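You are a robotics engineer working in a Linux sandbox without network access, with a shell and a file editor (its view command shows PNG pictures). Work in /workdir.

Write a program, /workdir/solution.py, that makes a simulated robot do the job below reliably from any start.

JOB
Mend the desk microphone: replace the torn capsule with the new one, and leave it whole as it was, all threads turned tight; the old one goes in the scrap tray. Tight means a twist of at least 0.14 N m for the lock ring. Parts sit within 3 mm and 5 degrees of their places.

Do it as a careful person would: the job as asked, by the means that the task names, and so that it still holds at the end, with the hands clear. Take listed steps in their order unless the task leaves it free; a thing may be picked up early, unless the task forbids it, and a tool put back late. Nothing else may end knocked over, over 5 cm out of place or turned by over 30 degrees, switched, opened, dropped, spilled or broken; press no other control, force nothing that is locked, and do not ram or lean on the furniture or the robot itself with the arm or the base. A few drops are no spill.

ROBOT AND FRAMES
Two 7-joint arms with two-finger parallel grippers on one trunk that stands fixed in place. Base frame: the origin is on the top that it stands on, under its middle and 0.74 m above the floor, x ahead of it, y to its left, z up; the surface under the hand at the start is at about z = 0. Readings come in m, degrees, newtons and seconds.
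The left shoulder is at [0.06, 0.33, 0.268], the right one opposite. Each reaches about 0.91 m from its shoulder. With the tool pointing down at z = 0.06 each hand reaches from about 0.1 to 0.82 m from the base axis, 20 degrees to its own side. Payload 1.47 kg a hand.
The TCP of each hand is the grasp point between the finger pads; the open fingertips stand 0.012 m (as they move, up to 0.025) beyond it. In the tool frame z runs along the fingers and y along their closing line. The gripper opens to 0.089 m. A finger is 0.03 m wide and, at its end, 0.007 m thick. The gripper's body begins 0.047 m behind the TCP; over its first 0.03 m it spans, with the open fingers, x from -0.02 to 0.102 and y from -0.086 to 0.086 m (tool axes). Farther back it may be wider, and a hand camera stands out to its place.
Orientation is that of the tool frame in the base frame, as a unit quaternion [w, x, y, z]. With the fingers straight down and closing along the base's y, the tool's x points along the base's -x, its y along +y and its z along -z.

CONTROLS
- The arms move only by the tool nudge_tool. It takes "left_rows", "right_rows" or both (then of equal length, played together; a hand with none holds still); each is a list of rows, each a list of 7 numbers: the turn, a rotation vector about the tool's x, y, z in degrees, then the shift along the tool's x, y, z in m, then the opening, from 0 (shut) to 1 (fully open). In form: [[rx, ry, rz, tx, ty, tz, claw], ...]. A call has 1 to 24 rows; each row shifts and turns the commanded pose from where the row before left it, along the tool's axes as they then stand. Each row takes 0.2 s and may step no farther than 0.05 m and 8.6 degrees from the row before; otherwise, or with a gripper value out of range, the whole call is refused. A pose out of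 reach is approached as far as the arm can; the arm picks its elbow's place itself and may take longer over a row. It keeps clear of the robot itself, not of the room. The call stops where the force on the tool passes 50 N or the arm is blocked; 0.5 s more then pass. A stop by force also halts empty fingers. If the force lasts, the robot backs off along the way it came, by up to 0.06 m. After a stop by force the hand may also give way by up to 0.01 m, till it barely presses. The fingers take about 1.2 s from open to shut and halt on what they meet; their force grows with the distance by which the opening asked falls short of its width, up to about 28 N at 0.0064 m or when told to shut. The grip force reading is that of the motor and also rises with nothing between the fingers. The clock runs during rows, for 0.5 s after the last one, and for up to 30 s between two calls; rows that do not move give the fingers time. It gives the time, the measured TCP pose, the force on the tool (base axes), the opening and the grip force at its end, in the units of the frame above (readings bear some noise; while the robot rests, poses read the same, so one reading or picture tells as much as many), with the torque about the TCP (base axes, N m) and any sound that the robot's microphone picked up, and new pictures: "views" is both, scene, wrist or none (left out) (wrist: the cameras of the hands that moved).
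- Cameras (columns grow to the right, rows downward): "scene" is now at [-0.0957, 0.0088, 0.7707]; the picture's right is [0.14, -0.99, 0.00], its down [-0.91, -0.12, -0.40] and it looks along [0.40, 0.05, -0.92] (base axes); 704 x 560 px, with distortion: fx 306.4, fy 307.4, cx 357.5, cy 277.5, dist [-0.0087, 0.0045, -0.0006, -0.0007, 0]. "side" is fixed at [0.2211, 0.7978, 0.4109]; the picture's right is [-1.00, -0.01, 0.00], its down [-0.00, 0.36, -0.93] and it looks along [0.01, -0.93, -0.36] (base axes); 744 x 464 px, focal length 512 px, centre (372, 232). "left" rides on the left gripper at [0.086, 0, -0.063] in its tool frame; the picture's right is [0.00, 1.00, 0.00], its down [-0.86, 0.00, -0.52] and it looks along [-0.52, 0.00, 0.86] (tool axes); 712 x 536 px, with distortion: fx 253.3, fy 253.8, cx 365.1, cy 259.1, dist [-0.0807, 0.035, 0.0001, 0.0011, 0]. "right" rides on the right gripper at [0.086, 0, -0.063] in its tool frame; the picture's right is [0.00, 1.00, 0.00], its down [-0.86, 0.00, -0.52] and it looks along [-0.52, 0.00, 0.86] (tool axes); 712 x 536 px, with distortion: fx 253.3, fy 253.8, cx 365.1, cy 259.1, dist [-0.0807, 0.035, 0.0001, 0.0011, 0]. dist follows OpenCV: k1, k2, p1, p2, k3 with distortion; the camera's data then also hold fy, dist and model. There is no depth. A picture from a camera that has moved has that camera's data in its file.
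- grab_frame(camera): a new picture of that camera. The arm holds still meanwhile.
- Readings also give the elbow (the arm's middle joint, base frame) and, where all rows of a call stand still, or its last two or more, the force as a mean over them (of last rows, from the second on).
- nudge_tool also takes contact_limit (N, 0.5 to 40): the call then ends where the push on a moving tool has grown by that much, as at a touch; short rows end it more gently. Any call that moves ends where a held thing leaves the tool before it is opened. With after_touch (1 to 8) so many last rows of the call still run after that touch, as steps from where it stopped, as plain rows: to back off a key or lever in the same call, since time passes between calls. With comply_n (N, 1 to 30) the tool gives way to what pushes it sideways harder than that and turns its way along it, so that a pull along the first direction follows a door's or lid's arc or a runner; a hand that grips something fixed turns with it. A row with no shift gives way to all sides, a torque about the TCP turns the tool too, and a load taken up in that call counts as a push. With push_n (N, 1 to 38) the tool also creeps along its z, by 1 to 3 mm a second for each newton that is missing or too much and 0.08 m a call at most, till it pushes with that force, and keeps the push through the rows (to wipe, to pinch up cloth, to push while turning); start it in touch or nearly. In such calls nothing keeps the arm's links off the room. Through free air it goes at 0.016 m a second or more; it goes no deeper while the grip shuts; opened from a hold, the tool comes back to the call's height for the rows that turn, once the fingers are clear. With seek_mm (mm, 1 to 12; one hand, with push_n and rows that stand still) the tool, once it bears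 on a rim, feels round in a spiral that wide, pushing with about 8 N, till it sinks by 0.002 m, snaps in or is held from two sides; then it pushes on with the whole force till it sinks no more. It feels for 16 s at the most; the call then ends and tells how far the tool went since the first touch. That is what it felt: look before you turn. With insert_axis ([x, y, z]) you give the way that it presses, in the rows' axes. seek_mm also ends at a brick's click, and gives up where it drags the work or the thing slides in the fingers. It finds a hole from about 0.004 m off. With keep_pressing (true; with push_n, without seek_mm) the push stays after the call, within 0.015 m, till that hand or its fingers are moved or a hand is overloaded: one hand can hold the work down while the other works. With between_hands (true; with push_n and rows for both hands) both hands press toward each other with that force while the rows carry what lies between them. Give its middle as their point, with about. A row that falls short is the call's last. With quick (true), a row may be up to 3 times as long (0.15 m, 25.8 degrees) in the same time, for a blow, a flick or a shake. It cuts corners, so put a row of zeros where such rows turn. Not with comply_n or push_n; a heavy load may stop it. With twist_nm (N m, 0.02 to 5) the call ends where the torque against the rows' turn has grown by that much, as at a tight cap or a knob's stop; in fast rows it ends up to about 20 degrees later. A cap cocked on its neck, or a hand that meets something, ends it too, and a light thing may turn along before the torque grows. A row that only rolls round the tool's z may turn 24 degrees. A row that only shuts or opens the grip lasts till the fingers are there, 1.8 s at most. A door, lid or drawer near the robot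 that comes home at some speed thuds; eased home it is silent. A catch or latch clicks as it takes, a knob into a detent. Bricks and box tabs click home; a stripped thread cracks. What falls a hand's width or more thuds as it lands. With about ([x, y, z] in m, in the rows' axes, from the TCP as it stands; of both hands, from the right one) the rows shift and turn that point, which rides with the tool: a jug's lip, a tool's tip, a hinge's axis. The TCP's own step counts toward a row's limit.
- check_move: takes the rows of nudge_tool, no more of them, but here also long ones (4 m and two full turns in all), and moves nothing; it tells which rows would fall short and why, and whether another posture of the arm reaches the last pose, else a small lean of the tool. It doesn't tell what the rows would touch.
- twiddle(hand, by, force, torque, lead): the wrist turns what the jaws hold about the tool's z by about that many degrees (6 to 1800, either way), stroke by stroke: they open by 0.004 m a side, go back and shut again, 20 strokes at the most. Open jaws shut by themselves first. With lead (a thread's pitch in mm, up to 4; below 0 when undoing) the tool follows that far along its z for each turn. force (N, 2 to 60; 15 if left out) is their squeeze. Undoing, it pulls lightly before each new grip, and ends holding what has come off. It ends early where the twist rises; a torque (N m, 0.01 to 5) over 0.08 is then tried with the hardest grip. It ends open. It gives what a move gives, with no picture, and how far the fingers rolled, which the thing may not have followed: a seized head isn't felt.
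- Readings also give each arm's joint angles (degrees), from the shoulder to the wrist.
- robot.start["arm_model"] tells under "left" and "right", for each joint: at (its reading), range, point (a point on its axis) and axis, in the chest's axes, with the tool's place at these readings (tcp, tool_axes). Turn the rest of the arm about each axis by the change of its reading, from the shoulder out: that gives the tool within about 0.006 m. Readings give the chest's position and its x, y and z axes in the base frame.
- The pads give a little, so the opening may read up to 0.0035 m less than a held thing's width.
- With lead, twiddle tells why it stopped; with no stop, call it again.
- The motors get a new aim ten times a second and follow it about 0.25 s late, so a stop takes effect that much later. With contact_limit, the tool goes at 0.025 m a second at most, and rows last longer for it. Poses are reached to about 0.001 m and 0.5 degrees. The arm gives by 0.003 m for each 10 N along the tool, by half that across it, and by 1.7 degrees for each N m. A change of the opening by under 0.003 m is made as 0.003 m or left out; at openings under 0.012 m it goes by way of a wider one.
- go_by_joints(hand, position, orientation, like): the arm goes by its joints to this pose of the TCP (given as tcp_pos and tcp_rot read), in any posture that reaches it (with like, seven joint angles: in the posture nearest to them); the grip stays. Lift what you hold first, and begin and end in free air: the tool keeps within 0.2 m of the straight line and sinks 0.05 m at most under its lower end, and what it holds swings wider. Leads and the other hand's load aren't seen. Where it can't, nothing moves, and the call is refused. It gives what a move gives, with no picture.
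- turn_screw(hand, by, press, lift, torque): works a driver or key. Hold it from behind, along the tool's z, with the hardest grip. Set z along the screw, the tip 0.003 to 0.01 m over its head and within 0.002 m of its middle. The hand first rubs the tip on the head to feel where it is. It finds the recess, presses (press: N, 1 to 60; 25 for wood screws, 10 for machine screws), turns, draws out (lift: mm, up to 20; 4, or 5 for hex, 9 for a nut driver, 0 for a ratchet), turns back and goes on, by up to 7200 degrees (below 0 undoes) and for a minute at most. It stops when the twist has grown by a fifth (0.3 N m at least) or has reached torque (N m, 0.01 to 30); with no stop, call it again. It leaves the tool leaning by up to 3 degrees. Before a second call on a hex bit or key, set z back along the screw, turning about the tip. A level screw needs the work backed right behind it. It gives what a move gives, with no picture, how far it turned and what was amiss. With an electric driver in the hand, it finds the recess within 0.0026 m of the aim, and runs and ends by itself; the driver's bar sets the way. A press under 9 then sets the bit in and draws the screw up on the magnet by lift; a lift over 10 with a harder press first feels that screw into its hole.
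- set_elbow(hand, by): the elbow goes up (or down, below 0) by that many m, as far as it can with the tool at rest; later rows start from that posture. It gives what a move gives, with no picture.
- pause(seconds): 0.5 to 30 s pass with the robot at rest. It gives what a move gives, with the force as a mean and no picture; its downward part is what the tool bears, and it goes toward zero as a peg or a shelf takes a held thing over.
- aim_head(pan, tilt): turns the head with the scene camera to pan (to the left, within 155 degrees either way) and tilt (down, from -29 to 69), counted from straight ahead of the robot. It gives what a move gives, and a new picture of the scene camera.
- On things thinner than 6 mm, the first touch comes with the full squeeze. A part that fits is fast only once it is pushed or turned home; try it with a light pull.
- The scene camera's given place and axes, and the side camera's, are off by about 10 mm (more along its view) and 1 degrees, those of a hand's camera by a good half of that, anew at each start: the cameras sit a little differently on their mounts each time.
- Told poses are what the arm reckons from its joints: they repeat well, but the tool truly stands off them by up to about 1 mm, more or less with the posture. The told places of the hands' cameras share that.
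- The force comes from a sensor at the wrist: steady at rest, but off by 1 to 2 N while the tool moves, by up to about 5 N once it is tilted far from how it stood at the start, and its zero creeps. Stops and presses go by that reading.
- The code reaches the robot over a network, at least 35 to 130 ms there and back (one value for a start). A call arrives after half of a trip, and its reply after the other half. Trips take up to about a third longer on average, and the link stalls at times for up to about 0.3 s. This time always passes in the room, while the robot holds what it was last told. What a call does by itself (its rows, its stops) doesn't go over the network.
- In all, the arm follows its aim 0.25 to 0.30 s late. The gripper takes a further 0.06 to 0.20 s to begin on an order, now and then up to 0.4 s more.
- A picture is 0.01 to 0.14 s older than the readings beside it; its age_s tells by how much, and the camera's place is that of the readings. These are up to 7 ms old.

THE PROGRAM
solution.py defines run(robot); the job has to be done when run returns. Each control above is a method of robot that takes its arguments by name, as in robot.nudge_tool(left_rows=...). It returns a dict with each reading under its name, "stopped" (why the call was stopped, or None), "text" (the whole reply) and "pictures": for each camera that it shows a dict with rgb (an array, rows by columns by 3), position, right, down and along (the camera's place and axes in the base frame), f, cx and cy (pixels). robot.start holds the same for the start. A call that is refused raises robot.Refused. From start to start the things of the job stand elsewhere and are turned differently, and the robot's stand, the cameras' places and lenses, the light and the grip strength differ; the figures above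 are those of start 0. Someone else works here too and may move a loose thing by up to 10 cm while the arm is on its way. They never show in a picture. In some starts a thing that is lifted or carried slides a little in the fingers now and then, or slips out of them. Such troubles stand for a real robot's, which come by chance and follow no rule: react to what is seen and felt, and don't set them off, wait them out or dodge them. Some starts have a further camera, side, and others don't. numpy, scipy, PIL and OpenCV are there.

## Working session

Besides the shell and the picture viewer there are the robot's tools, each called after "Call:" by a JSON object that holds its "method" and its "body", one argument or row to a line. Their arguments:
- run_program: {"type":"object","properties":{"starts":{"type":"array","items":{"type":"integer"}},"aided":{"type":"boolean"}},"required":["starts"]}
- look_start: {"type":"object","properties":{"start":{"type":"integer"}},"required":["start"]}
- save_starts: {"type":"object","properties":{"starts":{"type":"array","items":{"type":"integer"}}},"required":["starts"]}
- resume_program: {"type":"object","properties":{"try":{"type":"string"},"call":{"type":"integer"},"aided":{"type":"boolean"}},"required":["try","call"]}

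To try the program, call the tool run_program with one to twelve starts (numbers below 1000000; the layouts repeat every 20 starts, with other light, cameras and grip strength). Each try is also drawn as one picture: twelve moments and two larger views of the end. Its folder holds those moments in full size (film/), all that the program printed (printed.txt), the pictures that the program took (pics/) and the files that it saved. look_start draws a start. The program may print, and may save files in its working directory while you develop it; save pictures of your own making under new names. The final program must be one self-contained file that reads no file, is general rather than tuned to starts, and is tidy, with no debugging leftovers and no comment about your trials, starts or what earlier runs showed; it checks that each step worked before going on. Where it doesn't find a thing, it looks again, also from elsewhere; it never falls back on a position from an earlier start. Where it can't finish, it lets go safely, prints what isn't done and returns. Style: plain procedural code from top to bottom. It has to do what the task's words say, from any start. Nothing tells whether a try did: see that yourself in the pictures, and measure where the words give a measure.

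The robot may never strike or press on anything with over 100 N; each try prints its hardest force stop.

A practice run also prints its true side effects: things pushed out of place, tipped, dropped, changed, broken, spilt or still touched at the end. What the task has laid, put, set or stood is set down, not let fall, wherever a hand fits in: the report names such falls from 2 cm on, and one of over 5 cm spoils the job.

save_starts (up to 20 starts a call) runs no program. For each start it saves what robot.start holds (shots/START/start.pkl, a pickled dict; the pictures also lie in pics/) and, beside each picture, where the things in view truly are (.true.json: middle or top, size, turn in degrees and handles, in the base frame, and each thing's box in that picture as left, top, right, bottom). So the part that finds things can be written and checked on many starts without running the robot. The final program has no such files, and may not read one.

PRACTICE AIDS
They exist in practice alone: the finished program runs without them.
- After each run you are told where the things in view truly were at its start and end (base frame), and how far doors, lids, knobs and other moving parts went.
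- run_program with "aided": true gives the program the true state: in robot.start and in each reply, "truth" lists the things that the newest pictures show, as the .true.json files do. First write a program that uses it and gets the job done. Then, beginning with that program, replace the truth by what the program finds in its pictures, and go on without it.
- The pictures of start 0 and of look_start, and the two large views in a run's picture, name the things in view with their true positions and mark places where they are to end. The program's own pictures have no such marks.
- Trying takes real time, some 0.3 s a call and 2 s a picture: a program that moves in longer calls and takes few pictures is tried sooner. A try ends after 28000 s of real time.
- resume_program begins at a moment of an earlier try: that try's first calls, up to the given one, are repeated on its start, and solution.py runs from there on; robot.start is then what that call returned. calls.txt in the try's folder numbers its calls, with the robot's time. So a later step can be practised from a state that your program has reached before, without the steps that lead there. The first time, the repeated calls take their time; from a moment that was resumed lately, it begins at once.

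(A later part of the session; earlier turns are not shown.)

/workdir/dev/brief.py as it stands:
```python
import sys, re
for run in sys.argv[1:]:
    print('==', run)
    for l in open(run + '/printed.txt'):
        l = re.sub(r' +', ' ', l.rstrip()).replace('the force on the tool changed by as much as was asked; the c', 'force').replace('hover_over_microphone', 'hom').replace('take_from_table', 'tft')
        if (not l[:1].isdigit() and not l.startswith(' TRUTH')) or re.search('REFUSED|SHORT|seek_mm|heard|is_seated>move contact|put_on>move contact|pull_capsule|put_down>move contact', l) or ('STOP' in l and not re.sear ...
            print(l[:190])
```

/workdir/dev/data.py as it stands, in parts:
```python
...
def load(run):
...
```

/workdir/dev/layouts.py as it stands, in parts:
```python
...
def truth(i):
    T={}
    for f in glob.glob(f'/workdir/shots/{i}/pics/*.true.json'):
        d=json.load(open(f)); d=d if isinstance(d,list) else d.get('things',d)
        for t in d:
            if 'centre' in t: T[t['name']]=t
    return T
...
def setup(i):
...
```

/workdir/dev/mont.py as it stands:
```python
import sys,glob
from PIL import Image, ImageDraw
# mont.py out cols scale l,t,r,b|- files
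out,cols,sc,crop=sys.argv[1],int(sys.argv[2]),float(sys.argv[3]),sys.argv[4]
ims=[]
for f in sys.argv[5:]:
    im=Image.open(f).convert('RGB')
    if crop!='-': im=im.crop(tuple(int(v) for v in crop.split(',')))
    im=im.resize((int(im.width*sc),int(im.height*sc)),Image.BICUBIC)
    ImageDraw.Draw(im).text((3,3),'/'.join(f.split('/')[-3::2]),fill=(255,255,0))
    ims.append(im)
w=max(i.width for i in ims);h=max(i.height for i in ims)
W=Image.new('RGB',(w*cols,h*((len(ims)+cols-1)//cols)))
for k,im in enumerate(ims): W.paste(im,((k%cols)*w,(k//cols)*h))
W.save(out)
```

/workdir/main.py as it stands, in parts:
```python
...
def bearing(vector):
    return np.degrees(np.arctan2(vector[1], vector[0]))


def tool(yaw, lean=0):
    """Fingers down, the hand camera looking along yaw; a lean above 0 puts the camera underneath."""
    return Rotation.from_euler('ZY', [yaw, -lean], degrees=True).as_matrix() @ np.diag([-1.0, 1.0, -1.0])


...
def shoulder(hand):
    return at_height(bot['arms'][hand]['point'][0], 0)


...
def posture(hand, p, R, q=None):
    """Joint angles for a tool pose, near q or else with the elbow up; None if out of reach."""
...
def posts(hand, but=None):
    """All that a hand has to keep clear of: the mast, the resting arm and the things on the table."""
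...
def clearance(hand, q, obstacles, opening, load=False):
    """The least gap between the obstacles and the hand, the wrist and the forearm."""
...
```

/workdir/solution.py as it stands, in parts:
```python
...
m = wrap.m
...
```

```bash
cd /workdir && cat dev/mock.py dev/layouts.py && python3 - <<'E'
import pickle,re,collections
out=pickle.load(open('runs/027_start2/probe.pkl','rb'))
rows=collections.OrderedDict()
for hand,what,b,z,turn,yaw,a,u,k,t in out:
    far=.28 if what!='mast' else .22
    lim = None if k is None else round(far-(k[0]-2)*.01,2)
    rows.setdefault((hand,what,b,z),[]).append((lim,k and k[1][:22]))
for key,v in rows.items(): print(key,[x[0] for x in v], set(x[1] for x in v))
E
```

```text
"""Kinematic mock of the robot, to test the planning logic offline."""
import sys, pickle, io, contextlib, numpy as np
sys.path.insert(0, '/workdir'); sys.path.insert(0, '/workdir/dev')
import main as m, layouts, wrap
from scipy.spatial.transform import Rotation as Rot
class Mock:
    class Refused(Exception): pass
    def __init__(s, i):
        s.start = pickle.load(open(f'/workdir/shots/{i}/start.pkl', 'rb')); s.T = layouts.truth(i)
        if m.TRAY not in s.T: s.T[m.TRAY] = dict(name=m.TRAY, centre=[.225, .23, .013], yaw=-90, tilt=0, size=[.12, .09, .025], foot_top_z=[0, .025])
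        s.q = {h: np.array(s.start[h + '_joint angles']) for h in m.SIDE}; s.op = {h: .089 for h in m.SIDE}
        s.mic = m.at_height(s.T[m.MIC]['centre'], 0); s.clock = 0; s.held = None; s.angle = 1080; s.fast = False; s.tz = 0; s.heard = ''
        Z = lambda a: Rot.from_euler('z', a, degrees=True).as_matrix()
        s.obj = {n: [s.mic + [0, 0, m.PARTS[n]['seat']], Z(s.T[m.MIC]['yaw'])] for n in (m.RING, m.GRILLE, m.SCREEN, m.TORN)}
        R = Z(s.T[m.NEW]['yaw']) @ Rot.from_euler('x', 90, degrees=True).as_matrix()
        s.obj[m.NEW] = [np.array(s.T[m.NEW]['centre']) - .019 * R[:, 2], R]
    def pose(s, h): return m.chain(h, s.q[h])[2:]
    def reply(s, stopped=None, pics=False):
        r = dict(stopped=stopped, text=s.heard, clock=s.clock); s.heard = ''
        for h in m.SIDE:
            p, R = s.pose(h); x, y, z, w = Rot.from_matrix(R).as_quat()
            r.update({h + '_tcp_pos': p, h + '_tcp_rot': [w, x, y, z], h + '_contact_force': [0, 0, 0], h + '_wrist_torque': [0, 0, s.tz], h + '_opening': s.op[h], h + '_joint angles': s.q[h]})
        if pics:
            r['pictures'] = {'x': {}}; T = [s.T[n] for n in (m.MIC, m.TRAY, m.LEAFLET)]
            for n, (f, R) in s.obj.items():
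                T.append(dict(name=n, centre=f + R[:, 2] * m.PARTS[n]['height'] / 2, yaw=m.bearing(R[:, 0]), tilt=np.degrees(np.arccos(np.clip(R[2, 2], -1, 1))), foot_top_z=[f[2], 0]))
            r['truth'] = T
        return r
    def carry(s, h):
        if s.held:
            n, f, R0 = s.held; p, R = s.pose(h); s.obj[n] = [p + R @ f, R @ R0]
    def go_by_joints(s, hand, position, orientation, like):
        s.clock += 2; s.q[hand] = np.array(like); s.carry(hand); return s.reply()
    def grab_frame(s, camera): return s.reply(pics=True)
    def aim_head(s, pan, tilt): return s.reply(pics=True)
    def nudge_tool(s, left_rows=None, right_rows=None, contact_limit=None, twist_nm=None, push_n=None, **k):
        h = 'left' if left_rows else 'right'; s.clock += .6
        for row in left_rows or right_rows:
            if np.linalg.norm(row[3:6]) > .05 or np.linalg.norm(row[:3]) > (24 if not any(row[:2]) else 8.6): raise s.Refused('long row')
            s.clock += max(.2, np.linalg.norm(row[3:6]) / .025 if contact_limit else 0)
            p, R = s.pose(h)
            if row[6] == 0 and not s.held and s.op[h] > 0:
                s.clock += 1; s.op[h] = 0
                c = [(np.linalg.norm(f + R0[:, 2] * m.PARTS[n]['height'] / 2 - p - .012 * R[:, 2]), n) for n, (f, R0) in s.obj.items()]
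                c = [(-m.PARTS[n]['width'], n) for d, n in c if d < .03]
                if c:
                    n = min(c)[1]; f, R0 = s.obj[n]; s.held = (n, R.T @ (f - p), R.T @ R0)
                    s.op[h] = .012 if n in (m.NEW, m.TORN) and abs(R0[:, 1] @ R[:, 1]) > .7 else m.PARTS[n]['width']
            elif row[6] > 0:
                s.held = None; s.op[h] = row[6] * .089; s.tz = 0
            n = s.held and s.held[0]; on = n and np.linalg.norm((s.obj[n][0] - s.mic)[:2]) < .01 and s.obj[n][0][2] < .102
            if on and n == m.NEW and push_n and push_n > 20: s.fast = True; s.heard = 'heard: snap'
            if on and n == m.RING:
                s.angle = max(0, s.angle + row[2]); s.tz = max(0, (s.angle - 1050) * .008)
                if twist_nm and s.tz > twist_nm: s.angle = 1060; return s.reply('twist')
            if on and contact_limit and row[5] < 0 and (n == m.RING and s.angle > 0 or n == m.NEW and s.fast): return s.reply('force')
            p1 = p + R @ row[3:6]; R1 = R @ Rot.from_rotvec(row[:3], degrees=True).as_matrix(); stop = None
            if n and contact_limit and p1[2] < p[2]:
                f, R0 = s.obj[n]; low = f[2] - (m.PARTS[n]['width'] / 2 if n not in (m.NEW, m.TORN) else .006) * (abs(R0[2, 2]) < .5)
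                floor = m.PARTS[n]['seat'] + (.003 if n == m.RING else 0) if np.linalg.norm((f - s.mic)[:2]) < .01 else 0
                if low + p1[2] - p[2] < floor: p1[2] = p[2] + floor - low; stop = 'force'
            if not n and contact_limit and s.op[h] == 0:
                top = max(f[2] + m.PARTS[k]['height'] for k, (f, _) in s.obj.items()) + m.fingertip(0)
                if p1[2] < top: p1[2] = top; stop = 'force'
            q = m.posture(h, p1, R1, s.q[h])
            if q is None: print('MOCK out of reach', p1, s.q[h]); return s.reply('blocked')
            for _ in range(2):
                pts, ax, pn, Rn = m.chain(h, q); e = np.r_[p1 - pn, .2 * Rot.from_matrix(R1 @ Rn.T).as_rotvec()]
                J = np.vstack([np.cross(ax, pn - pts).T, .2 * ax.T]); q = q + np.degrees(J.T @ np.linalg.solve(J @ J.T + 1e-6 * np.eye(6), e))
            s.q[h] = q; s.carry(h)
            if stop: return s.reply(stop)
        return s.reply()
if __name__ == '__main__':
    wrap.SAVE = False; wrap.aided('survey', 'measure', 'search', 'calibrate', 'measure_blade')
    for i in map(int, sys.argv[1:]):
        r = Mock(i); out = io.StringIO()
        with contextlib.redirect_stdout(out): wrap.run(r)
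        open(f'/tmp/mock{i}.txt', 'w').write(out.getvalue())
        L = [l for l in out.getvalue().split('\n') if l and not l[0].isdigit() and not l.startswith(('    TRUTH', '    HELD'))]
        print(i, m.bot.get('fitter'), '\n   '.join(L[-14:]))
import json,glob,pickle,sys,numpy as np
sys.path.insert(0,'/workdir')
import main as m
def truth(i):
    T={}
    for f in glob.glob(f'/workdir/shots/{i}/pics/*.true.json'):
        d=json.load(open(f)); d=d if isinstance(d,list) else d.get('things',d)
        for t in d:
            if 'centre' in t: T[t['name']]=t
    return T
def leaflet(t):
    yaw=t['yaw']; n=m.heading(yaw+90)
    return dict(pos=m.at_height(np.array(t['centre'])-n*t['size'][1]/2,0),yaw=yaw)
def setup(i):
    s=pickle.load(open(f'/workdir/shots/{i}/start.pkl','rb')); T=truth(i)
    m.bot.update(arms={},clutter=[],held=None,reply=s)
    for h in m.SIDE:
        a={k:np.array(v,float) for k,v in s['arm_model'][h].items()}
        a['point']+=s['chest position']; a['tcp']+=s['chest position']; m.bot['arms'][h]=a
    m.things.clear()
    P=lambda n: m.at_height(T[n]['centre'],0)
    m.things[m.MIC]=dict(pos=P(m.MIC),yaw=T[m.MIC]['yaw'])
    m.things[m.TRAY]=dict(pos=P(m.TRAY),yaw=T[m.TRAY]['yaw']) if m.TRAY in T else dict(pos=np.array([.225,.23,0]),yaw=-90)
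    m.things[m.LEAFLET]=leaflet(T[m.LEAFLET])
    u=T[m.NEW]['yaw']-90
    m.things[m.NEW]=dict(pos=P(m.NEW)+0.005*m.heading(u),yaw=u,lying=True)
    return T
if __name__=='__main__':
    import time
    for i in range(20):
        T=setup(i); t0=time.time()
        out=f'{i:2d} '
        mic=m.things[m.MIC]; new=m.things[m.NEW]
        for h in ('right','left'):
            mid=m.yaws_for(h,mic['pos'])[0]
            e=[m.ease(h,m.at_height(mic['pos'],.107),m.tool(mid+d),m.HOVER,but=m.MIC,opening=.075) for d in range(-165,166,15)]
            out+=h[0]+':'+''.join('#' if v>.019 else '+' if v>.004 else '.' for v in e)
            f=lambda g: max(m.rate_on_table(h,m.NEW)(x) for x in g)
            tray=max(m.ease(h,m.at_height(m.things[m.TRAY]['pos'],.04),m.tool(y),.12,but=m.TRAY,opening=.03) for y in m.yaws_for(h,m.things[m.TRAY]['pos']))
            bl=max(m.ease(h,m.at_height(mic['pos'],.135),m.tool(mic['yaw']+d),m.HOVER,but=m.MIC,opening=.04) for d in (0,180))
            out+=' bl%4.0f new%4.0f/%4.0f tray%4.0f  '%tuple(max(-9,1000*v) for v in (bl,f(m.grips_from_above(h,m.NEW,new['pos'],new['yaw'],True)),f([m.leaning_grip(m.NEW,new['pos'],new['yaw'])]),tray))
        print(out,'%.1fs'%(time.time()-t0))
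('left', 'other', 20, 0.03) [0.13, 0.17, 0.12, 0.16, 0.13, 0.12, 0.11] {'the arm would meet the'}
('left', 'other', 20, 0.107) [0.12, 0.17, 0.11, 0.14, 0.12, 0.12, 0.11] {'the arm would meet the'}
('left', 'other', 20, 0.215) [0.12, 0.17, 0.12, 0.15, 0.12, 0.12, 0.11] {'the arm would meet the'}
('left', 'other', 45, 0.03) [0.15, 0.14, 0.17, 0.12, 0.15, 0.11, 0.12] {'the arm would meet the'}
('left', 'other', 45, 0.107) [0.14, 0.14, 0.17, 0.12, 0.14, 0.12, 0.12] {'the arm would meet the'}
('left', 'other', 45, 0.215) [0.15, 0.13, 0.17, 0.12, 0.15, 0.11, 0.12] {'the arm would meet the'}
('left', 'other', 70, 0.03) [0.14, 0.14, 0.16, 0.15, 0.14, 0.14, 0.11] {'the arm would meet the'}
('left', 'other', 70, 0.107) [0.13, 0.13, 0.16, 0.15, 0.13, 0.13, 0.12] {'the arm would meet the'}
('left', 'other', 70, 0.215) [0.13, 0.14, 0.15, 0.15, 0.13, 0.14, 0.11] {'the arm would meet the'}
('left', 'other', 95, 0.03) [0.28, 0.28, 0.28, 0.28, 0.28, 0.28, 0.28] {'the arm would meet the'}
('left', 'other', 95, 0.107) [0.28, 0.28, 0.28, 0.17, 0.13, 0.28, 0.28] {'the arm would meet the'}
('left', 'other', 95, 0.215) [0.28, 0.15, 0.16, 0.17, 0.14, 0.15, 0.12] {'the arm would meet the'}
('left', 'own', 0, 0.03) [0.17, 0.17, 0.17, 0.17, 0.17, 0.17, 0.18] {'joint 4 at its end (1 ', 'the arm would meet the'}
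('left', 'own', 0, 0.107) [0.13, 0.15, 0.13, 0.13, 0.13, 0.15, 0.14] {'the arm would meet the', 'joint 2, 4 at its end ', 'joint 4, 7 at its end '}
('left', 'own', 0, 0.215) [0.12, 0.15, 0.11, 0.12, 0.11, 0.15, 0.12] {'the arm would meet the'}
('left', 'own', -45, 0.03) [0.17, 0.17, 0.17, 0.17, 0.17, 0.18, 0.18] {'joint 4 at its end (1 ', 'the arm would meet the'}
('left', 'own', -45, 0.107) [0.13, 0.14, 0.13, 0.13, 0.13, 0.14, 0.14] {'the arm would meet the', 'joint 2, 4 at its end ', 'joint 4, 7 at its end '}
('left', 'own', -45, 0.215) [0.12, 0.15, 0.11, 0.11, 0.11, 0.14, 0.13] {'the arm would meet the'}
('left', 'own', -90, 0.03) [0.28, 0.28, 0.28, 0.28, 0.28, 0.28, 0.18] {'the arm would meet the'}
('left', 'own', -90, 0.107) [0.28, 0.28, 0.28, 0.13, 0.28, 0.14, 0.14] {'the arm would meet the', 'joint 2, 4 at its end ', 'joint 4, 7 at its end '}
('left', 'own', -90, 0.215) [0.13, 0.15, 0.11, 0.11, 0.11, 0.15, 0.12] {'the arm would meet the'}
('left', 'mast', 70, 0.03) [0.22, 0.22, 0.22, 0.22, 0.22, 0.22, 0.22] {'joint 4 at its end (1 ', 'joint 2, 4 at its end '}
('left', 'mast', 70, 0.107) [0.22, 0.22, 0.22, 0.22, 0.22, 0.22, 0.22] {'the arm would meet the', 'joint 2, 4 at its end '}
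('left', 'mast', 70, 0.215) [0.22, 0.22, 0.09, 0.03, 0.07, 0.22, 0.03] {'the arm would meet the'}
('left', 'mast', 0, 0.03) [0.07, 0.11, 0.09, 0.1, 0.07, 0.07, 0.09] {'the arm would meet the'}
('left', 'mast', 0, 0.107) [0.04, 0.07, 0.07, 0.07, 0.04, 0.05, 0.07] {'the arm would meet the'}
('left', 'mast', 0, 0.215) [None, 0.04, 0.03, 0.03, None, 0.02, 0.03] {None, 'the arm would meet the'}
('left', 'mast', -70, 0.03) [0.22, 0.22, 0.22, 0.22, 0.22, 0.22, 0.1] {'the arm would meet the'}
('left', 'mast', -70, 0.107) [0.22, 0.22, 0.22, 0.22, 0.06, 0.22, 0.08] {'the arm would meet the'}
('left', 'mast', -70, 0.215) [0.22, 0.22, 0.22, 0.22, 0.22, 0.22, 0.07] {'the arm would meet the'}
('right', 'other', -45, 0.03) [0.12, 0.11, 0.15, 0.12, 0.17, 0.13, 0.15] {'the arm would meet the'}
('right', 'other', -45, 0.107) [0.12, 0.12, 0.14, 0.12, 0.17, 0.14, 0.14] {'the arm would meet the'}
('right', 'other', -45, 0.215) [0.12, 0.11, 0.15, 0.12, 0.17, 0.13, 0.15] {'the arm would meet the'}
('right', 'other', -70, 0.03) [0.11, 0.14, 0.13, 0.15, 0.16, 0.14, 0.13] {'the arm would meet the'}
('right', 'other', -70, 0.107) [0.12, 0.13, 0.13, 0.15, 0.16, 0.13, 0.13] {'the arm would meet the'}
('right', 'other', -70, 0.215) [0.11, 0.14, 0.13, 0.15, 0.15, 0.14, 0.13] {'the arm would meet the'}
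('right', 'own', 45, 0.03) [0.18, 0.18, 0.18, 0.17, 0.17, 0.17, 0.17] {'the arm would meet the', 'joint 4 at its end (1 '}
('right', 'own', 45, 0.107) [0.14, 0.14, 0.13, 0.13, 0.13, 0.14, 0.13] {'the arm would meet the', 'joint 2, 4 at its end ', 'joint 4, 7 at its end '}
('right', 'own', 45, 0.215) [0.13, 0.14, 0.11, 0.11, 0.11, 0.15, 0.12] {'the arm would meet the'}
```

```bash
cd /workdir && cat > /tmp/cmp.py <<'E'
import pickle,re,collections,sys
sys.path.insert(0,'dev'); import layouts; m=layouts.m; import numpy as np
layouts.setup(2); m.things.clear()
out=pickle.load(open('runs/027_start2/probe.pkl','rb'))
rows=collections.OrderedDict()
for hand,what,b,z,turn,yaw,a,u,k,t in out:
    if k is None or k[0]<=2: rows.setdefault((hand,what,b,z),[]).append('   -'); continue
    p=a-u*.01*(k[0]-2.5)
    q=m.posture(hand,p,m.tool(yaw))
    if q is None: g=' ik '
    else: g='%4.0f'%(1000*m.clearance(hand,q,m.posts(hand),.077))
    rows.setdefault((hand,what,b,z),[]).append(g)
for key,v in rows.items(): print('%-34s'%str(key),*v)
print(out[0][-1]); print(m.shoulder('left'),m.shoulder('right'))
E
python3 /tmp/cmp.py; python3 dev/brief.py runs/026_start10 | tail -32; grep -n "SHORT" runs/026_start10/printed.txt | cut -c1-260
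```

```text
('left', 'other', 20, 0.03)          -2   17  -22   30   24   20    8
('left', 'other', 20, 0.107)        -10   17  -30   10   14   25    8
('left', 'other', 20, 0.215)        -10   17  -22   20   14   32    8
('left', 'other', 45, 0.03)          22  -14   12    3   22   10   20
('left', 'other', 45, 0.107)         12  -14   12    3   12   21   25
('left', 'other', 45, 0.215)         22  -23   12    3   22   11   29
('left', 'other', 70, 0.03)          15   21    1   -7   15   21   10
('left', 'other', 70, 0.107)          5    8    2   -6    5   12   25
('left', 'other', 70, 0.215)          5    6   -9   -7    5   21   17
('left', 'other', 95, 0.03)           -    -    -    -    -    -    -
('left', 'other', 95, 0.107)          -    -    -    7  -16    -    -
('left', 'other', 95, 0.215)          -   12  -12   -5   -8   12   12
('left', 'own', 0, 0.03)            ik   ik   ik   ik   ik   ik   ik 
('left', 'own', 0, 0.107)           ik   ik   ik   ik   ik   ik   ik 
('left', 'own', 0, 0.215)           -20   20    2   23    6   20  -16
('left', 'own', -45, 0.03)          ik   ik   ik   ik   ik   ik   ik 
('left', 'own', -45, 0.107)         ik   ik   ik   ik   ik   ik   ik 
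('left', 'own', -45, 0.215)         -20   20    2   21    6   10   -8
('left', 'own', -90, 0.03)            -    -    -    -    -    -  ik 
('left', 'own', -90, 0.107)           -    -    -  ik     -  ik   ik 
('left', 'own', -90, 0.215)         -11   20    2   21    6   20  -16
('left', 'mast', 70, 0.03)            -    -    -    -    -    -    -
('left', 'mast', 70, 0.107)           -    -    -    -    -    -    -
('left', 'mast', 70, 0.215)           -    -  -10  -24  -12    -   -6
('left', 'mast', 0, 0.03)           -42  -34  -11   -7  -10   -7  -11
('left', 'mast', 0, 0.107)          -44  -44  -15  -16   -9    1  -15
('left', 'mast', 0, 0.215)            -  -48  -14  -19    -   -3  -14
('left', 'mast', -70, 0.03)           -    -    -    -    -    -   -7
('left', 'mast', -70, 0.107)          -    -    -    -  -19    -  -16
('left', 'mast', -70, 0.215)          -    -    -    -    -    -  -12
('right', 'other', -45, 0.03)        20   10   22    3   12  -23   22
('right', 'other', -45, 0.107)       25   21   12    3   12  -14   12
('right', 'other', -45, 0.215)       29   11   22    3   12  -23   22
('right', 'other', -70, 0.03)        10   21    5   -7    1   21    5
('right', 'other', -70, 0.107)       25   12    5   -6    2    8    5
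('right', 'other', -70, 0.215)       17   21    5   -7   -9    6    5
('right', 'own', 45, 0.03)          ik   ik   ik   ik   ik   ik   ik 
('right', 'own', 45, 0.107)         ik   ik   ik   ik   ik   ik   ik 
('right', 'own', 45, 0.215)          -8   10    6   21    2   20  -20
left hand would fall short: row 17, 18, 19, 20, 21, 22 (row 17: the arm would meet the robot's body; short by 0.005 m and 0.0 degrees; no clear posture reaches the last pose from here)
[0.0601 0.33   0.    ] [ 0.0601 -0.33    0.    ]
 File "/workdir/main.py", line 800, in run
 step(name)
 ~~~~^^^^^^
 File "/workdir/main.py", line 741, in fit
 tft(name, grips_from_above)
 ~~~~~~~~~~~~~~~^^^^^^^^^^^^^^^^^^^^^^^^
 File "/workdir/main.py", line 457, in tft
 close_on(name, thing['lying'])
 ~~~~~~~~^^^^^^^^^^^^^^^^^^^^^^
 File "/workdir/main.py", line 425, in close_on
 raise Lost(name, 'the fingers did not close on the %s' % name)
main.Lost: the fingers did not close on the lock ring

During handling of the above exception, another exception occurred:

Traceback (most recent call last):
 File "/workdir/dev/wrap.py", line 99, in run
 m.run(P)
 ~~~~~^^^
 File "/workdir/main.py", line 804, in run
 recover(trouble)
 ~~~~~~~^^^^^^^^^
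 File "/workdir/main.py", line 769, in recover
 rise(HOVER)
 ~~~~^^^^^^^
 File "/workdir/main.py", line 273, in rise
 move(at_height(p, z))
 ~~~~^^^^^^^^^^^^^^^^^
 File "/workdir/main.py", line 266, in move
 raise Trouble('the %s hand was held up on its way' % bot['hand'])
main.Trouble: the left hand was held up on its way
END calls 208 clock 339.5 cpu 4
213:204 [333] l fit>take_from_table>move contact_limit=4 p=[ 0.2003 -0.2699  0.0432] y=133 F=[-0.4, 0.1, -0.1] Tz=-0.01 op=0.0772  SHORT
218:208 [340] l recover>rise>move  p=[ 0.2007 -0.2697  0.1776] y=133 F=[-0.4, -0.2, -0.3] Tz=0.0 op=0.0889  SHORT
```

```bash
cd /workdir && cat > /tmp/cmp2.py <<'E'
import pickle,re,collections,sys
sys.path.insert(0,'dev'); import layouts; m=layouts.m; import numpy as np
layouts.setup(2); m.things.clear()
out=pickle.load(open('runs/027_start2/probe.pkl','rb'))
L=[]
for hand,what,b,z,turn,yaw,a,u,k,t in out:
    if what!='other' or k is None or k[0]<=2 or abs(b)>80: continue
    sh=float(re.search(r'short by ([\d.]+)',t).group(1))
    lim=.28-.01*(k[0]-2)+sh
    phi=(m.bearing(-u)-yaw+180)%360-180
    p=a-u*(.28-lim); q=m.posture(hand,p,m.tool(yaw))
    L.append((round(abs(phi)),hand,b,z,round(lim,3),round(1000*m.clearance(hand,q,m.posts(hand),.077))))
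import itertools
for key,g in itertools.groupby(sorted(L),key=lambda x:x[:3]): print(key,[x[3:] for x in g])
for i in range(20):
    T=layouts.truth(i)
    print(i,*['%s (%.2f %.2f) dR %.2f dL %.2f |'%(n[:3],*T[n]['centre'][:2],np.linalg.norm(np.array(T[n]['centre'][:2])-[.06,-.33]),np.linalg.norm(np.array(T[n]['centre'][:2])-[.06,.33])) for n in (m.MIC,m.NEW,m.TRAY) if n in T])
E
python3 /tmp/cmp2.py
```

```text
(4, 'left', 20) [(0.03, 0.129, 24), (0.107, 0.124, 24), (0.215, 0.126, 33)]
(13, 'left', 45) [(0.03, 0.124, 19), (0.107, 0.127, 27), (0.215, 0.124, 28)]
(13, 'right', -45) [(0.03, 0.124, 19), (0.107, 0.127, 27), (0.215, 0.125, 29)]
(18, 'left', 70) [(0.03, 0.12, 15), (0.107, 0.128, 28), (0.215, 0.116, 18)]
(18, 'right', -70) [(0.03, 0.119, 14), (0.107, 0.128, 28), (0.215, 0.116, 18)]
(32, 'left', 45) [(0.03, 0.117, 12), (0.107, 0.124, 20), (0.215, 0.116, 12)]
(32, 'right', -45) [(0.03, 0.117, 12), (0.107, 0.124, 20), (0.215, 0.117, 13)]
(41, 'left', 20) [(0.03, 0.122, 14), (0.107, 0.116, 8), (0.215, 0.119, 11)]
(49, 'left', 20) [(0.03, 0.134, 23), (0.107, 0.125, 14), (0.215, 0.124, 13)]
(63, 'left', 70) [(0.03, 0.148, 24), (0.107, 0.135, 12), (0.215, 0.145, 21)]
(63, 'right', -70) [(0.03, 0.148, 24), (0.107, 0.135, 12), (0.215, 0.145, 21)]
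(72, 'left', 70) [(0.03, 0.144, 14), (0.107, 0.142, 12), (0.215, 0.142, 12)]
(72, 'right', -70) [(0.03, 0.143, 13), (0.107, 0.141, 11), (0.215, 0.142, 12)]
(77, 'left', 45) [(0.03, 0.161, 28), (0.107, 0.147, 14), (0.215, 0.157, 24)]
(77, 'right', -45) [(0.03, 0.161, 28), (0.107, 0.147, 14), (0.215, 0.157, 24)]
(94, 'left', 20) [(0.03, 0.166, 31), (0.107, 0.153, 18), (0.215, 0.162, 27)]
(103, 'left', 45) [(0.03, 0.161, 28), (0.107, 0.147, 14), (0.215, 0.157, 24)]
(103, 'right', -45) [(0.03, 0.161, 28), (0.107, 0.147, 14), (0.215, 0.157, 24)]
(108, 'left', 70) [(0.03, 0.144, 14), (0.107, 0.142, 12), (0.215, 0.142, 12)]
(108, 'right', -70) [(0.03, 0.143, 13), (0.107, 0.141, 11), (0.215, 0.143, 13)]
(117, 'left', 70) [(0.03, 0.149, 25), (0.107, 0.135, 8), (0.215, 0.145, 6)]
(117, 'right', -70) [(0.03, 0.148, 24), (0.107, 0.135, 8), (0.215, 0.145, 6)]
(122, 'left', 45) [(0.03, 0.13, 7), (0.107, 0.125, 3), (0.215, 0.126, 4)]
(122, 'right', -45) [(0.03, 0.13, 7), (0.107, 0.125, 3), (0.215, 0.126, 4)]
(131, 'left', 20) [(0.03, 0.135, -2), (0.107, 0.125, -10), (0.215, 0.129, -7)]
(139, 'left', 20) [(0.03, 0.131, -17), (0.107, 0.118, -27), (0.215, 0.129, -19)]
(148, 'left', 45) [(0.03, 0.144, -15), (0.107, 0.149, -10), (0.215, 0.135, -23)]
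(148, 'right', -45) [(0.03, 0.142, -16), (0.107, 0.147, -12), (0.215, 0.135, -23)]
(153, 'left', 70) [(0.03, 0.16, -2), (0.107, 0.16, -1), (0.215, 0.16, -2)]
(153, 'right', -70) [(0.03, 0.159, -3), (0.107, 0.16, -1), (0.215, 0.16, -2)]
(162, 'left', 70) [(0.03, 0.169, 5), (0.107, 0.172, 9), (0.215, 0.157, -7)]
(162, 'right', -70) [(0.03, 0.167, 3), (0.107, 0.171, 8), (0.215, 0.157, -7)]
(167, 'left', 45) [(0.03, 0.176, 13), (0.107, 0.176, 13), (0.215, 0.174, 11)]
(167, 'right', -45) [(0.03, 0.175, 12), (0.107, 0.176, 13), (0.215, 0.175, 12)]
(176, 'left', 20) [(0.03, 0.181, 23), (0.107, 0.178, 20), (0.215, 0.178, 20)]
0 mic (0.21 0.07) dR 0.42 dL 0.30 | new (0.26 -0.27) dR 0.21 dL 0.64 | scr (0.23 0.28) dR 0.63 dL 0.17 |
1 mic (0.24 0.01) dR 0.39 dL 0.37 | new (0.18 -0.16) dR 0.21 dL 0.51 | scr (0.23 0.28) dR 0.63 dL 0.17 |
2 mic (0.18 -0.00) dR 0.35 dL 0.35 | new (0.23 -0.30) dR 0.18 dL 0.65 | scr (0.28 0.23) dR 0.60 dL 0.24 |
3 mic (0.17 -0.06) dR 0.29 dL 0.40 | new (0.20 -0.21) dR 0.18 dL 0.55 | scr (0.23 0.33) dR 0.68 dL 0.17 |
4 mic (0.20 -0.14) dR 0.24 dL 0.49 | new (0.19 0.08) dR 0.43 dL 0.28 | scr (0.28 0.18) dR 0.55 dL 0.26 |
5 mic (0.29 0.09) dR 0.48 dL 0.34 | new (0.17 -0.25) dR 0.13 dL 0.59 | scr (0.23 0.33) dR 0.68 dL 0.17 |
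6 mic (0.16 -0.04) dR 0.31 dL 0.38 | new (0.22 -0.17) dR 0.22 dL 0.53 | scr (0.23 0.18) dR 0.54 dL 0.22 |
7 mic (0.27 0.10) dR 0.47 dL 0.31 | new (0.13 -0.19) dR 0.16 dL 0.53 | scr (0.28 0.38) dR 0.74 dL 0.22 |
8 mic (0.07 0.16) dR 0.49 dL 0.17 | new (0.14 -0.00) dR 0.34 dL 0.34 | scr (0.23 0.43) dR 0.78 dL 0.19 |
9 mic (0.21 -0.03) dR 0.34 dL 0.39 | new (0.26 -0.24) dR 0.22 dL 0.60 | scr (0.28 0.18) dR 0.55 dL 0.26 |
10 mic (0.14 -0.15) dR 0.20 dL 0.48 | new (0.29 -0.05) dR 0.36 dL 0.45 |
11 mic (0.36 -0.01) dR 0.44 dL 0.46 | new (0.16 -0.08) dR 0.27 dL 0.43 | scr (0.16 0.05) dR 0.39 dL 0.30 |
12 mic (0.05 0.17) dR 0.50 dL 0.16 | new (0.27 0.08) dR 0.46 dL 0.33 | scr (0.28 0.19) dR 0.57 dL 0.26 |
13 mic (0.17 -0.07) dR 0.28 dL 0.41 | new (0.29 -0.32) dR 0.23 dL 0.68 | scr (0.28 0.18) dR 0.55 dL 0.26 |
14 mic (0.14 0.12) dR 0.45 dL 0.23 | new (0.38 -0.06) dR 0.42 dL 0.51 | scr (0.23 0.38) dR 0.73 dL 0.17 |
15 mic (0.24 -0.02) dR 0.36 dL 0.39 | new (0.12 -0.21) dR 0.13 dL 0.54 | scr (0.23 0.23) dR 0.58 dL 0.19 |
16 mic (0.21 -0.12) dR 0.26 dL 0.47 | new (0.25 -0.24) dR 0.21 dL 0.61 | scr (0.23 0.23) dR 0.58 dL 0.19 |
17 mic (0.32 -0.03) dR 0.39 dL 0.45 | new (0.17 0.09) dR 0.43 dL 0.27 | scr (0.28 0.23) dR 0.60 dL 0.24 |
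18 mic (0.26 0.06) dR 0.44 dL 0.34 | new (0.29 -0.15) dR 0.29 dL 0.54 | scr (0.23 0.33) dR 0.68 dL 0.17 |
19 mic (0.33 -0.05) dR 0.39 dL 0.47 | new (0.08 -0.13) dR 0.20 dL 0.46 | scr (0.23 0.13) dR 0.49 dL 0.26 |
```

```bash
cd /workdir && nproc && python3 - <<'E'
import sys; sys.path.insert(0,'dev'); import data
for r in ('025_start0','026_start7','026_start8','026_start10'):
    D=data.load('runs/'+r)
    print(r,[(d['file'].split('/')[-1][:-4],d['tag'][:6],len(d['stack'])) for d in D])
E
python3 dev/mont.py my/a.png 2 1 - $(for r in 025_start0 026_start7 026_start8 026_start10; do ls runs/$r/pics/*scene.png | grep -v /000_ | head -1; done)
```

```text
2
025_start0 [('006_scene', '', 4), ('010_right', 'microp', 4), ('012_right', 'microp', 4), ('014_right', 'microp', 4), ('017_right', 'microp', 4), ('019_right', 'microp', 4), ('027_left', 'new ca', 4), ('041_left', 'new ca', 4), ('045_left', 'new ca', 4), ('060_left', 'new ca', 4), ('068_right', 'microp', 4), ('121_right', 'microp', 3), ('136_right', 'microp', 2), ('151_right', 'microp', 1), ('159_right', 'scrap ', 0), ('169_right', 'new ca', 0), ('177_right', 'microp', 0), ('191_right', 'pop sc', 1), ('198_right', 'microp', 1), ('208_right', 'mesh g', 2), ('215_right', 'microp', 2), ('227_right', 'microp', 2), ('239_right', 'microp', 2), ('250_right', 'microp', 2), ('261_right', 'lock r', 3), ('269_right', 'microp', 3)]
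026_start7 [('006_scene', '', 4), ('010_right', 'microp', 4), ('012_right', 'microp', 4), ('014_right', 'microp', 4), ('017_right', 'microp', 4), ('019_right', 'microp', 4), ('021_right', 'microp', 4), ('028_left', 'microp', 4), ('030_left', 'microp', 4), ('032_left', 'microp', 4), ('035_left', 'microp', 4), ('037_left', 'microp', 4), ('039_left', 'microp', 4), ('043_left', 'new ca', 4), ('062_left', 'new ca', 4), ('070_right', 'microp', 4), ('123_right', 'microp', 3), ('138_right', 'microp', 2), ('154_right', 'microp', 1), ('156_right', 'blade', 1), ('168_right', 'scrap ', 0), ('177_right', 'scrap ', 0), ('181_right', 'new ca', 0), ('189_right', 'microp', 0), ('191_right', 'blade', 0), ('209_right', 'pop sc', 1), ('216_right', 'microp', 1), ('227_right', 'mesh g', 2), ('235_right', 'microp', 2), ('246_right', 'lock r', 3), ('253_right', 'microp', 3)]
026_start8 [('006_scene', '', 4), ('010_right', 'microp', 4), ('012_right', 'microp', 4), ('014_right', 'microp', 4), ('018_right', 'microp', 4), ('021_right', 'microp', 4), ('024_right', 'microp', 4), ('029_right', 'new ca', 4), ('043_right', 'new ca', 4), ('059_right', 'new ca', 4), ('062_right', 'microp', 4), ('159_right', 'microp', 3), ('175_right', 'microp', 2), ('189_right', 'microp', 1), ('191_right', 'blade', 1), ('215_left', 'microp', 0), ('217_left', 'microp', 0), ('219_left', 'microp', 0), ('221_left', 'microp', 0), ('224_left', 'microp', 0), ('226_left', 'microp', 0), ('229_left', 'torn c', 0), ('236_left', 'scrap ', 0), ('245_left', 'scrap ', 0), ('252_right', 'new ca', 0), ('259_right', 'microp', 0), ('261_right', 'blade', 0), ('279_right', 'pop sc', 1), ('286_right', 'microp', 1), ('299_right', 'mesh g', 2), ('307_right', 'microp', 2), ('320_right', 'lock r', 3), ('327_right', 'microp', 3)]
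026_start10 [('006_scene', '', 4), ('010_left', 'microp', 4), ('012_left', 'microp', 4), ('014_left', 'microp', 4), ('017_left', 'microp', 4), ('019_left', 'microp', 4), ('021_left', 'microp', 4), ('027_left', 'new ca', 4), ('042_left', 'new ca', 4), ('057_left', 'new ca', 4), ('061_left', 'microp', 4), ('114_left', 'microp', 3), ('130_left', 'microp', 2), ('145_left', 'microp', 1), ('147_left', 'blade', 1), ('160_left', 'scrap ', 0), ('169_left', 'scrap ', 0), ('173_left', 'new ca', 0), ('180_left', 'microp', 0), ('182_left', 'blade', 0), ('199_left', 'pop sc', 1), ('207_left', 'microp', 1), ('219_left', 'mesh g', 2), ('227_left', 'microp', 2), ('239_left', 'lock r', 3)]
```

View /workdir/my/a.png

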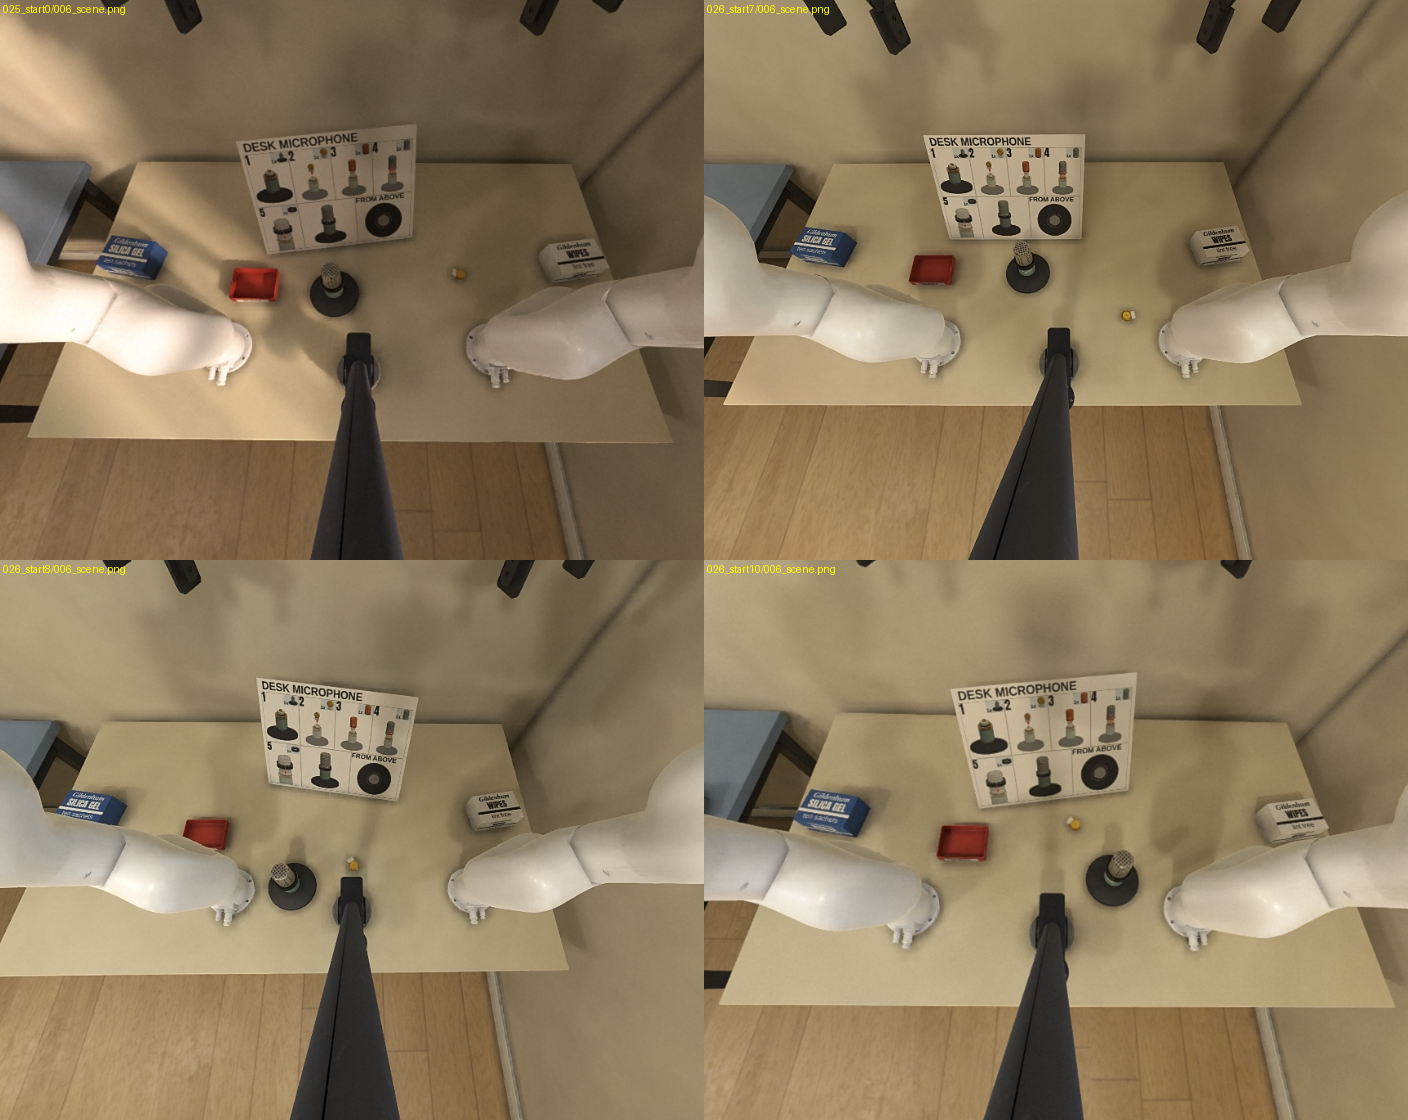

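```bash
cd /workdir && R=runs/026_start7/pics; python3 dev/mont.py my/a.png 3 0.75 - $R/010_right.png $R/012_right.png $R/014_right.png $R/019_right.png $R/043_left.png $R/062_left.png $R/154_right.png $R/168_right.png $R/177_right.png; python3 dev/mont.py my/b.png 3 1.4 180,40,560,340 $R/156_right.png $R/181_right.png $R/189_right.png $R/191_right.png $R/209_right.png $R/216_right.png $R/227_right.png $R/246_right.png $R/253_right.png
```

```text
(no output)
```

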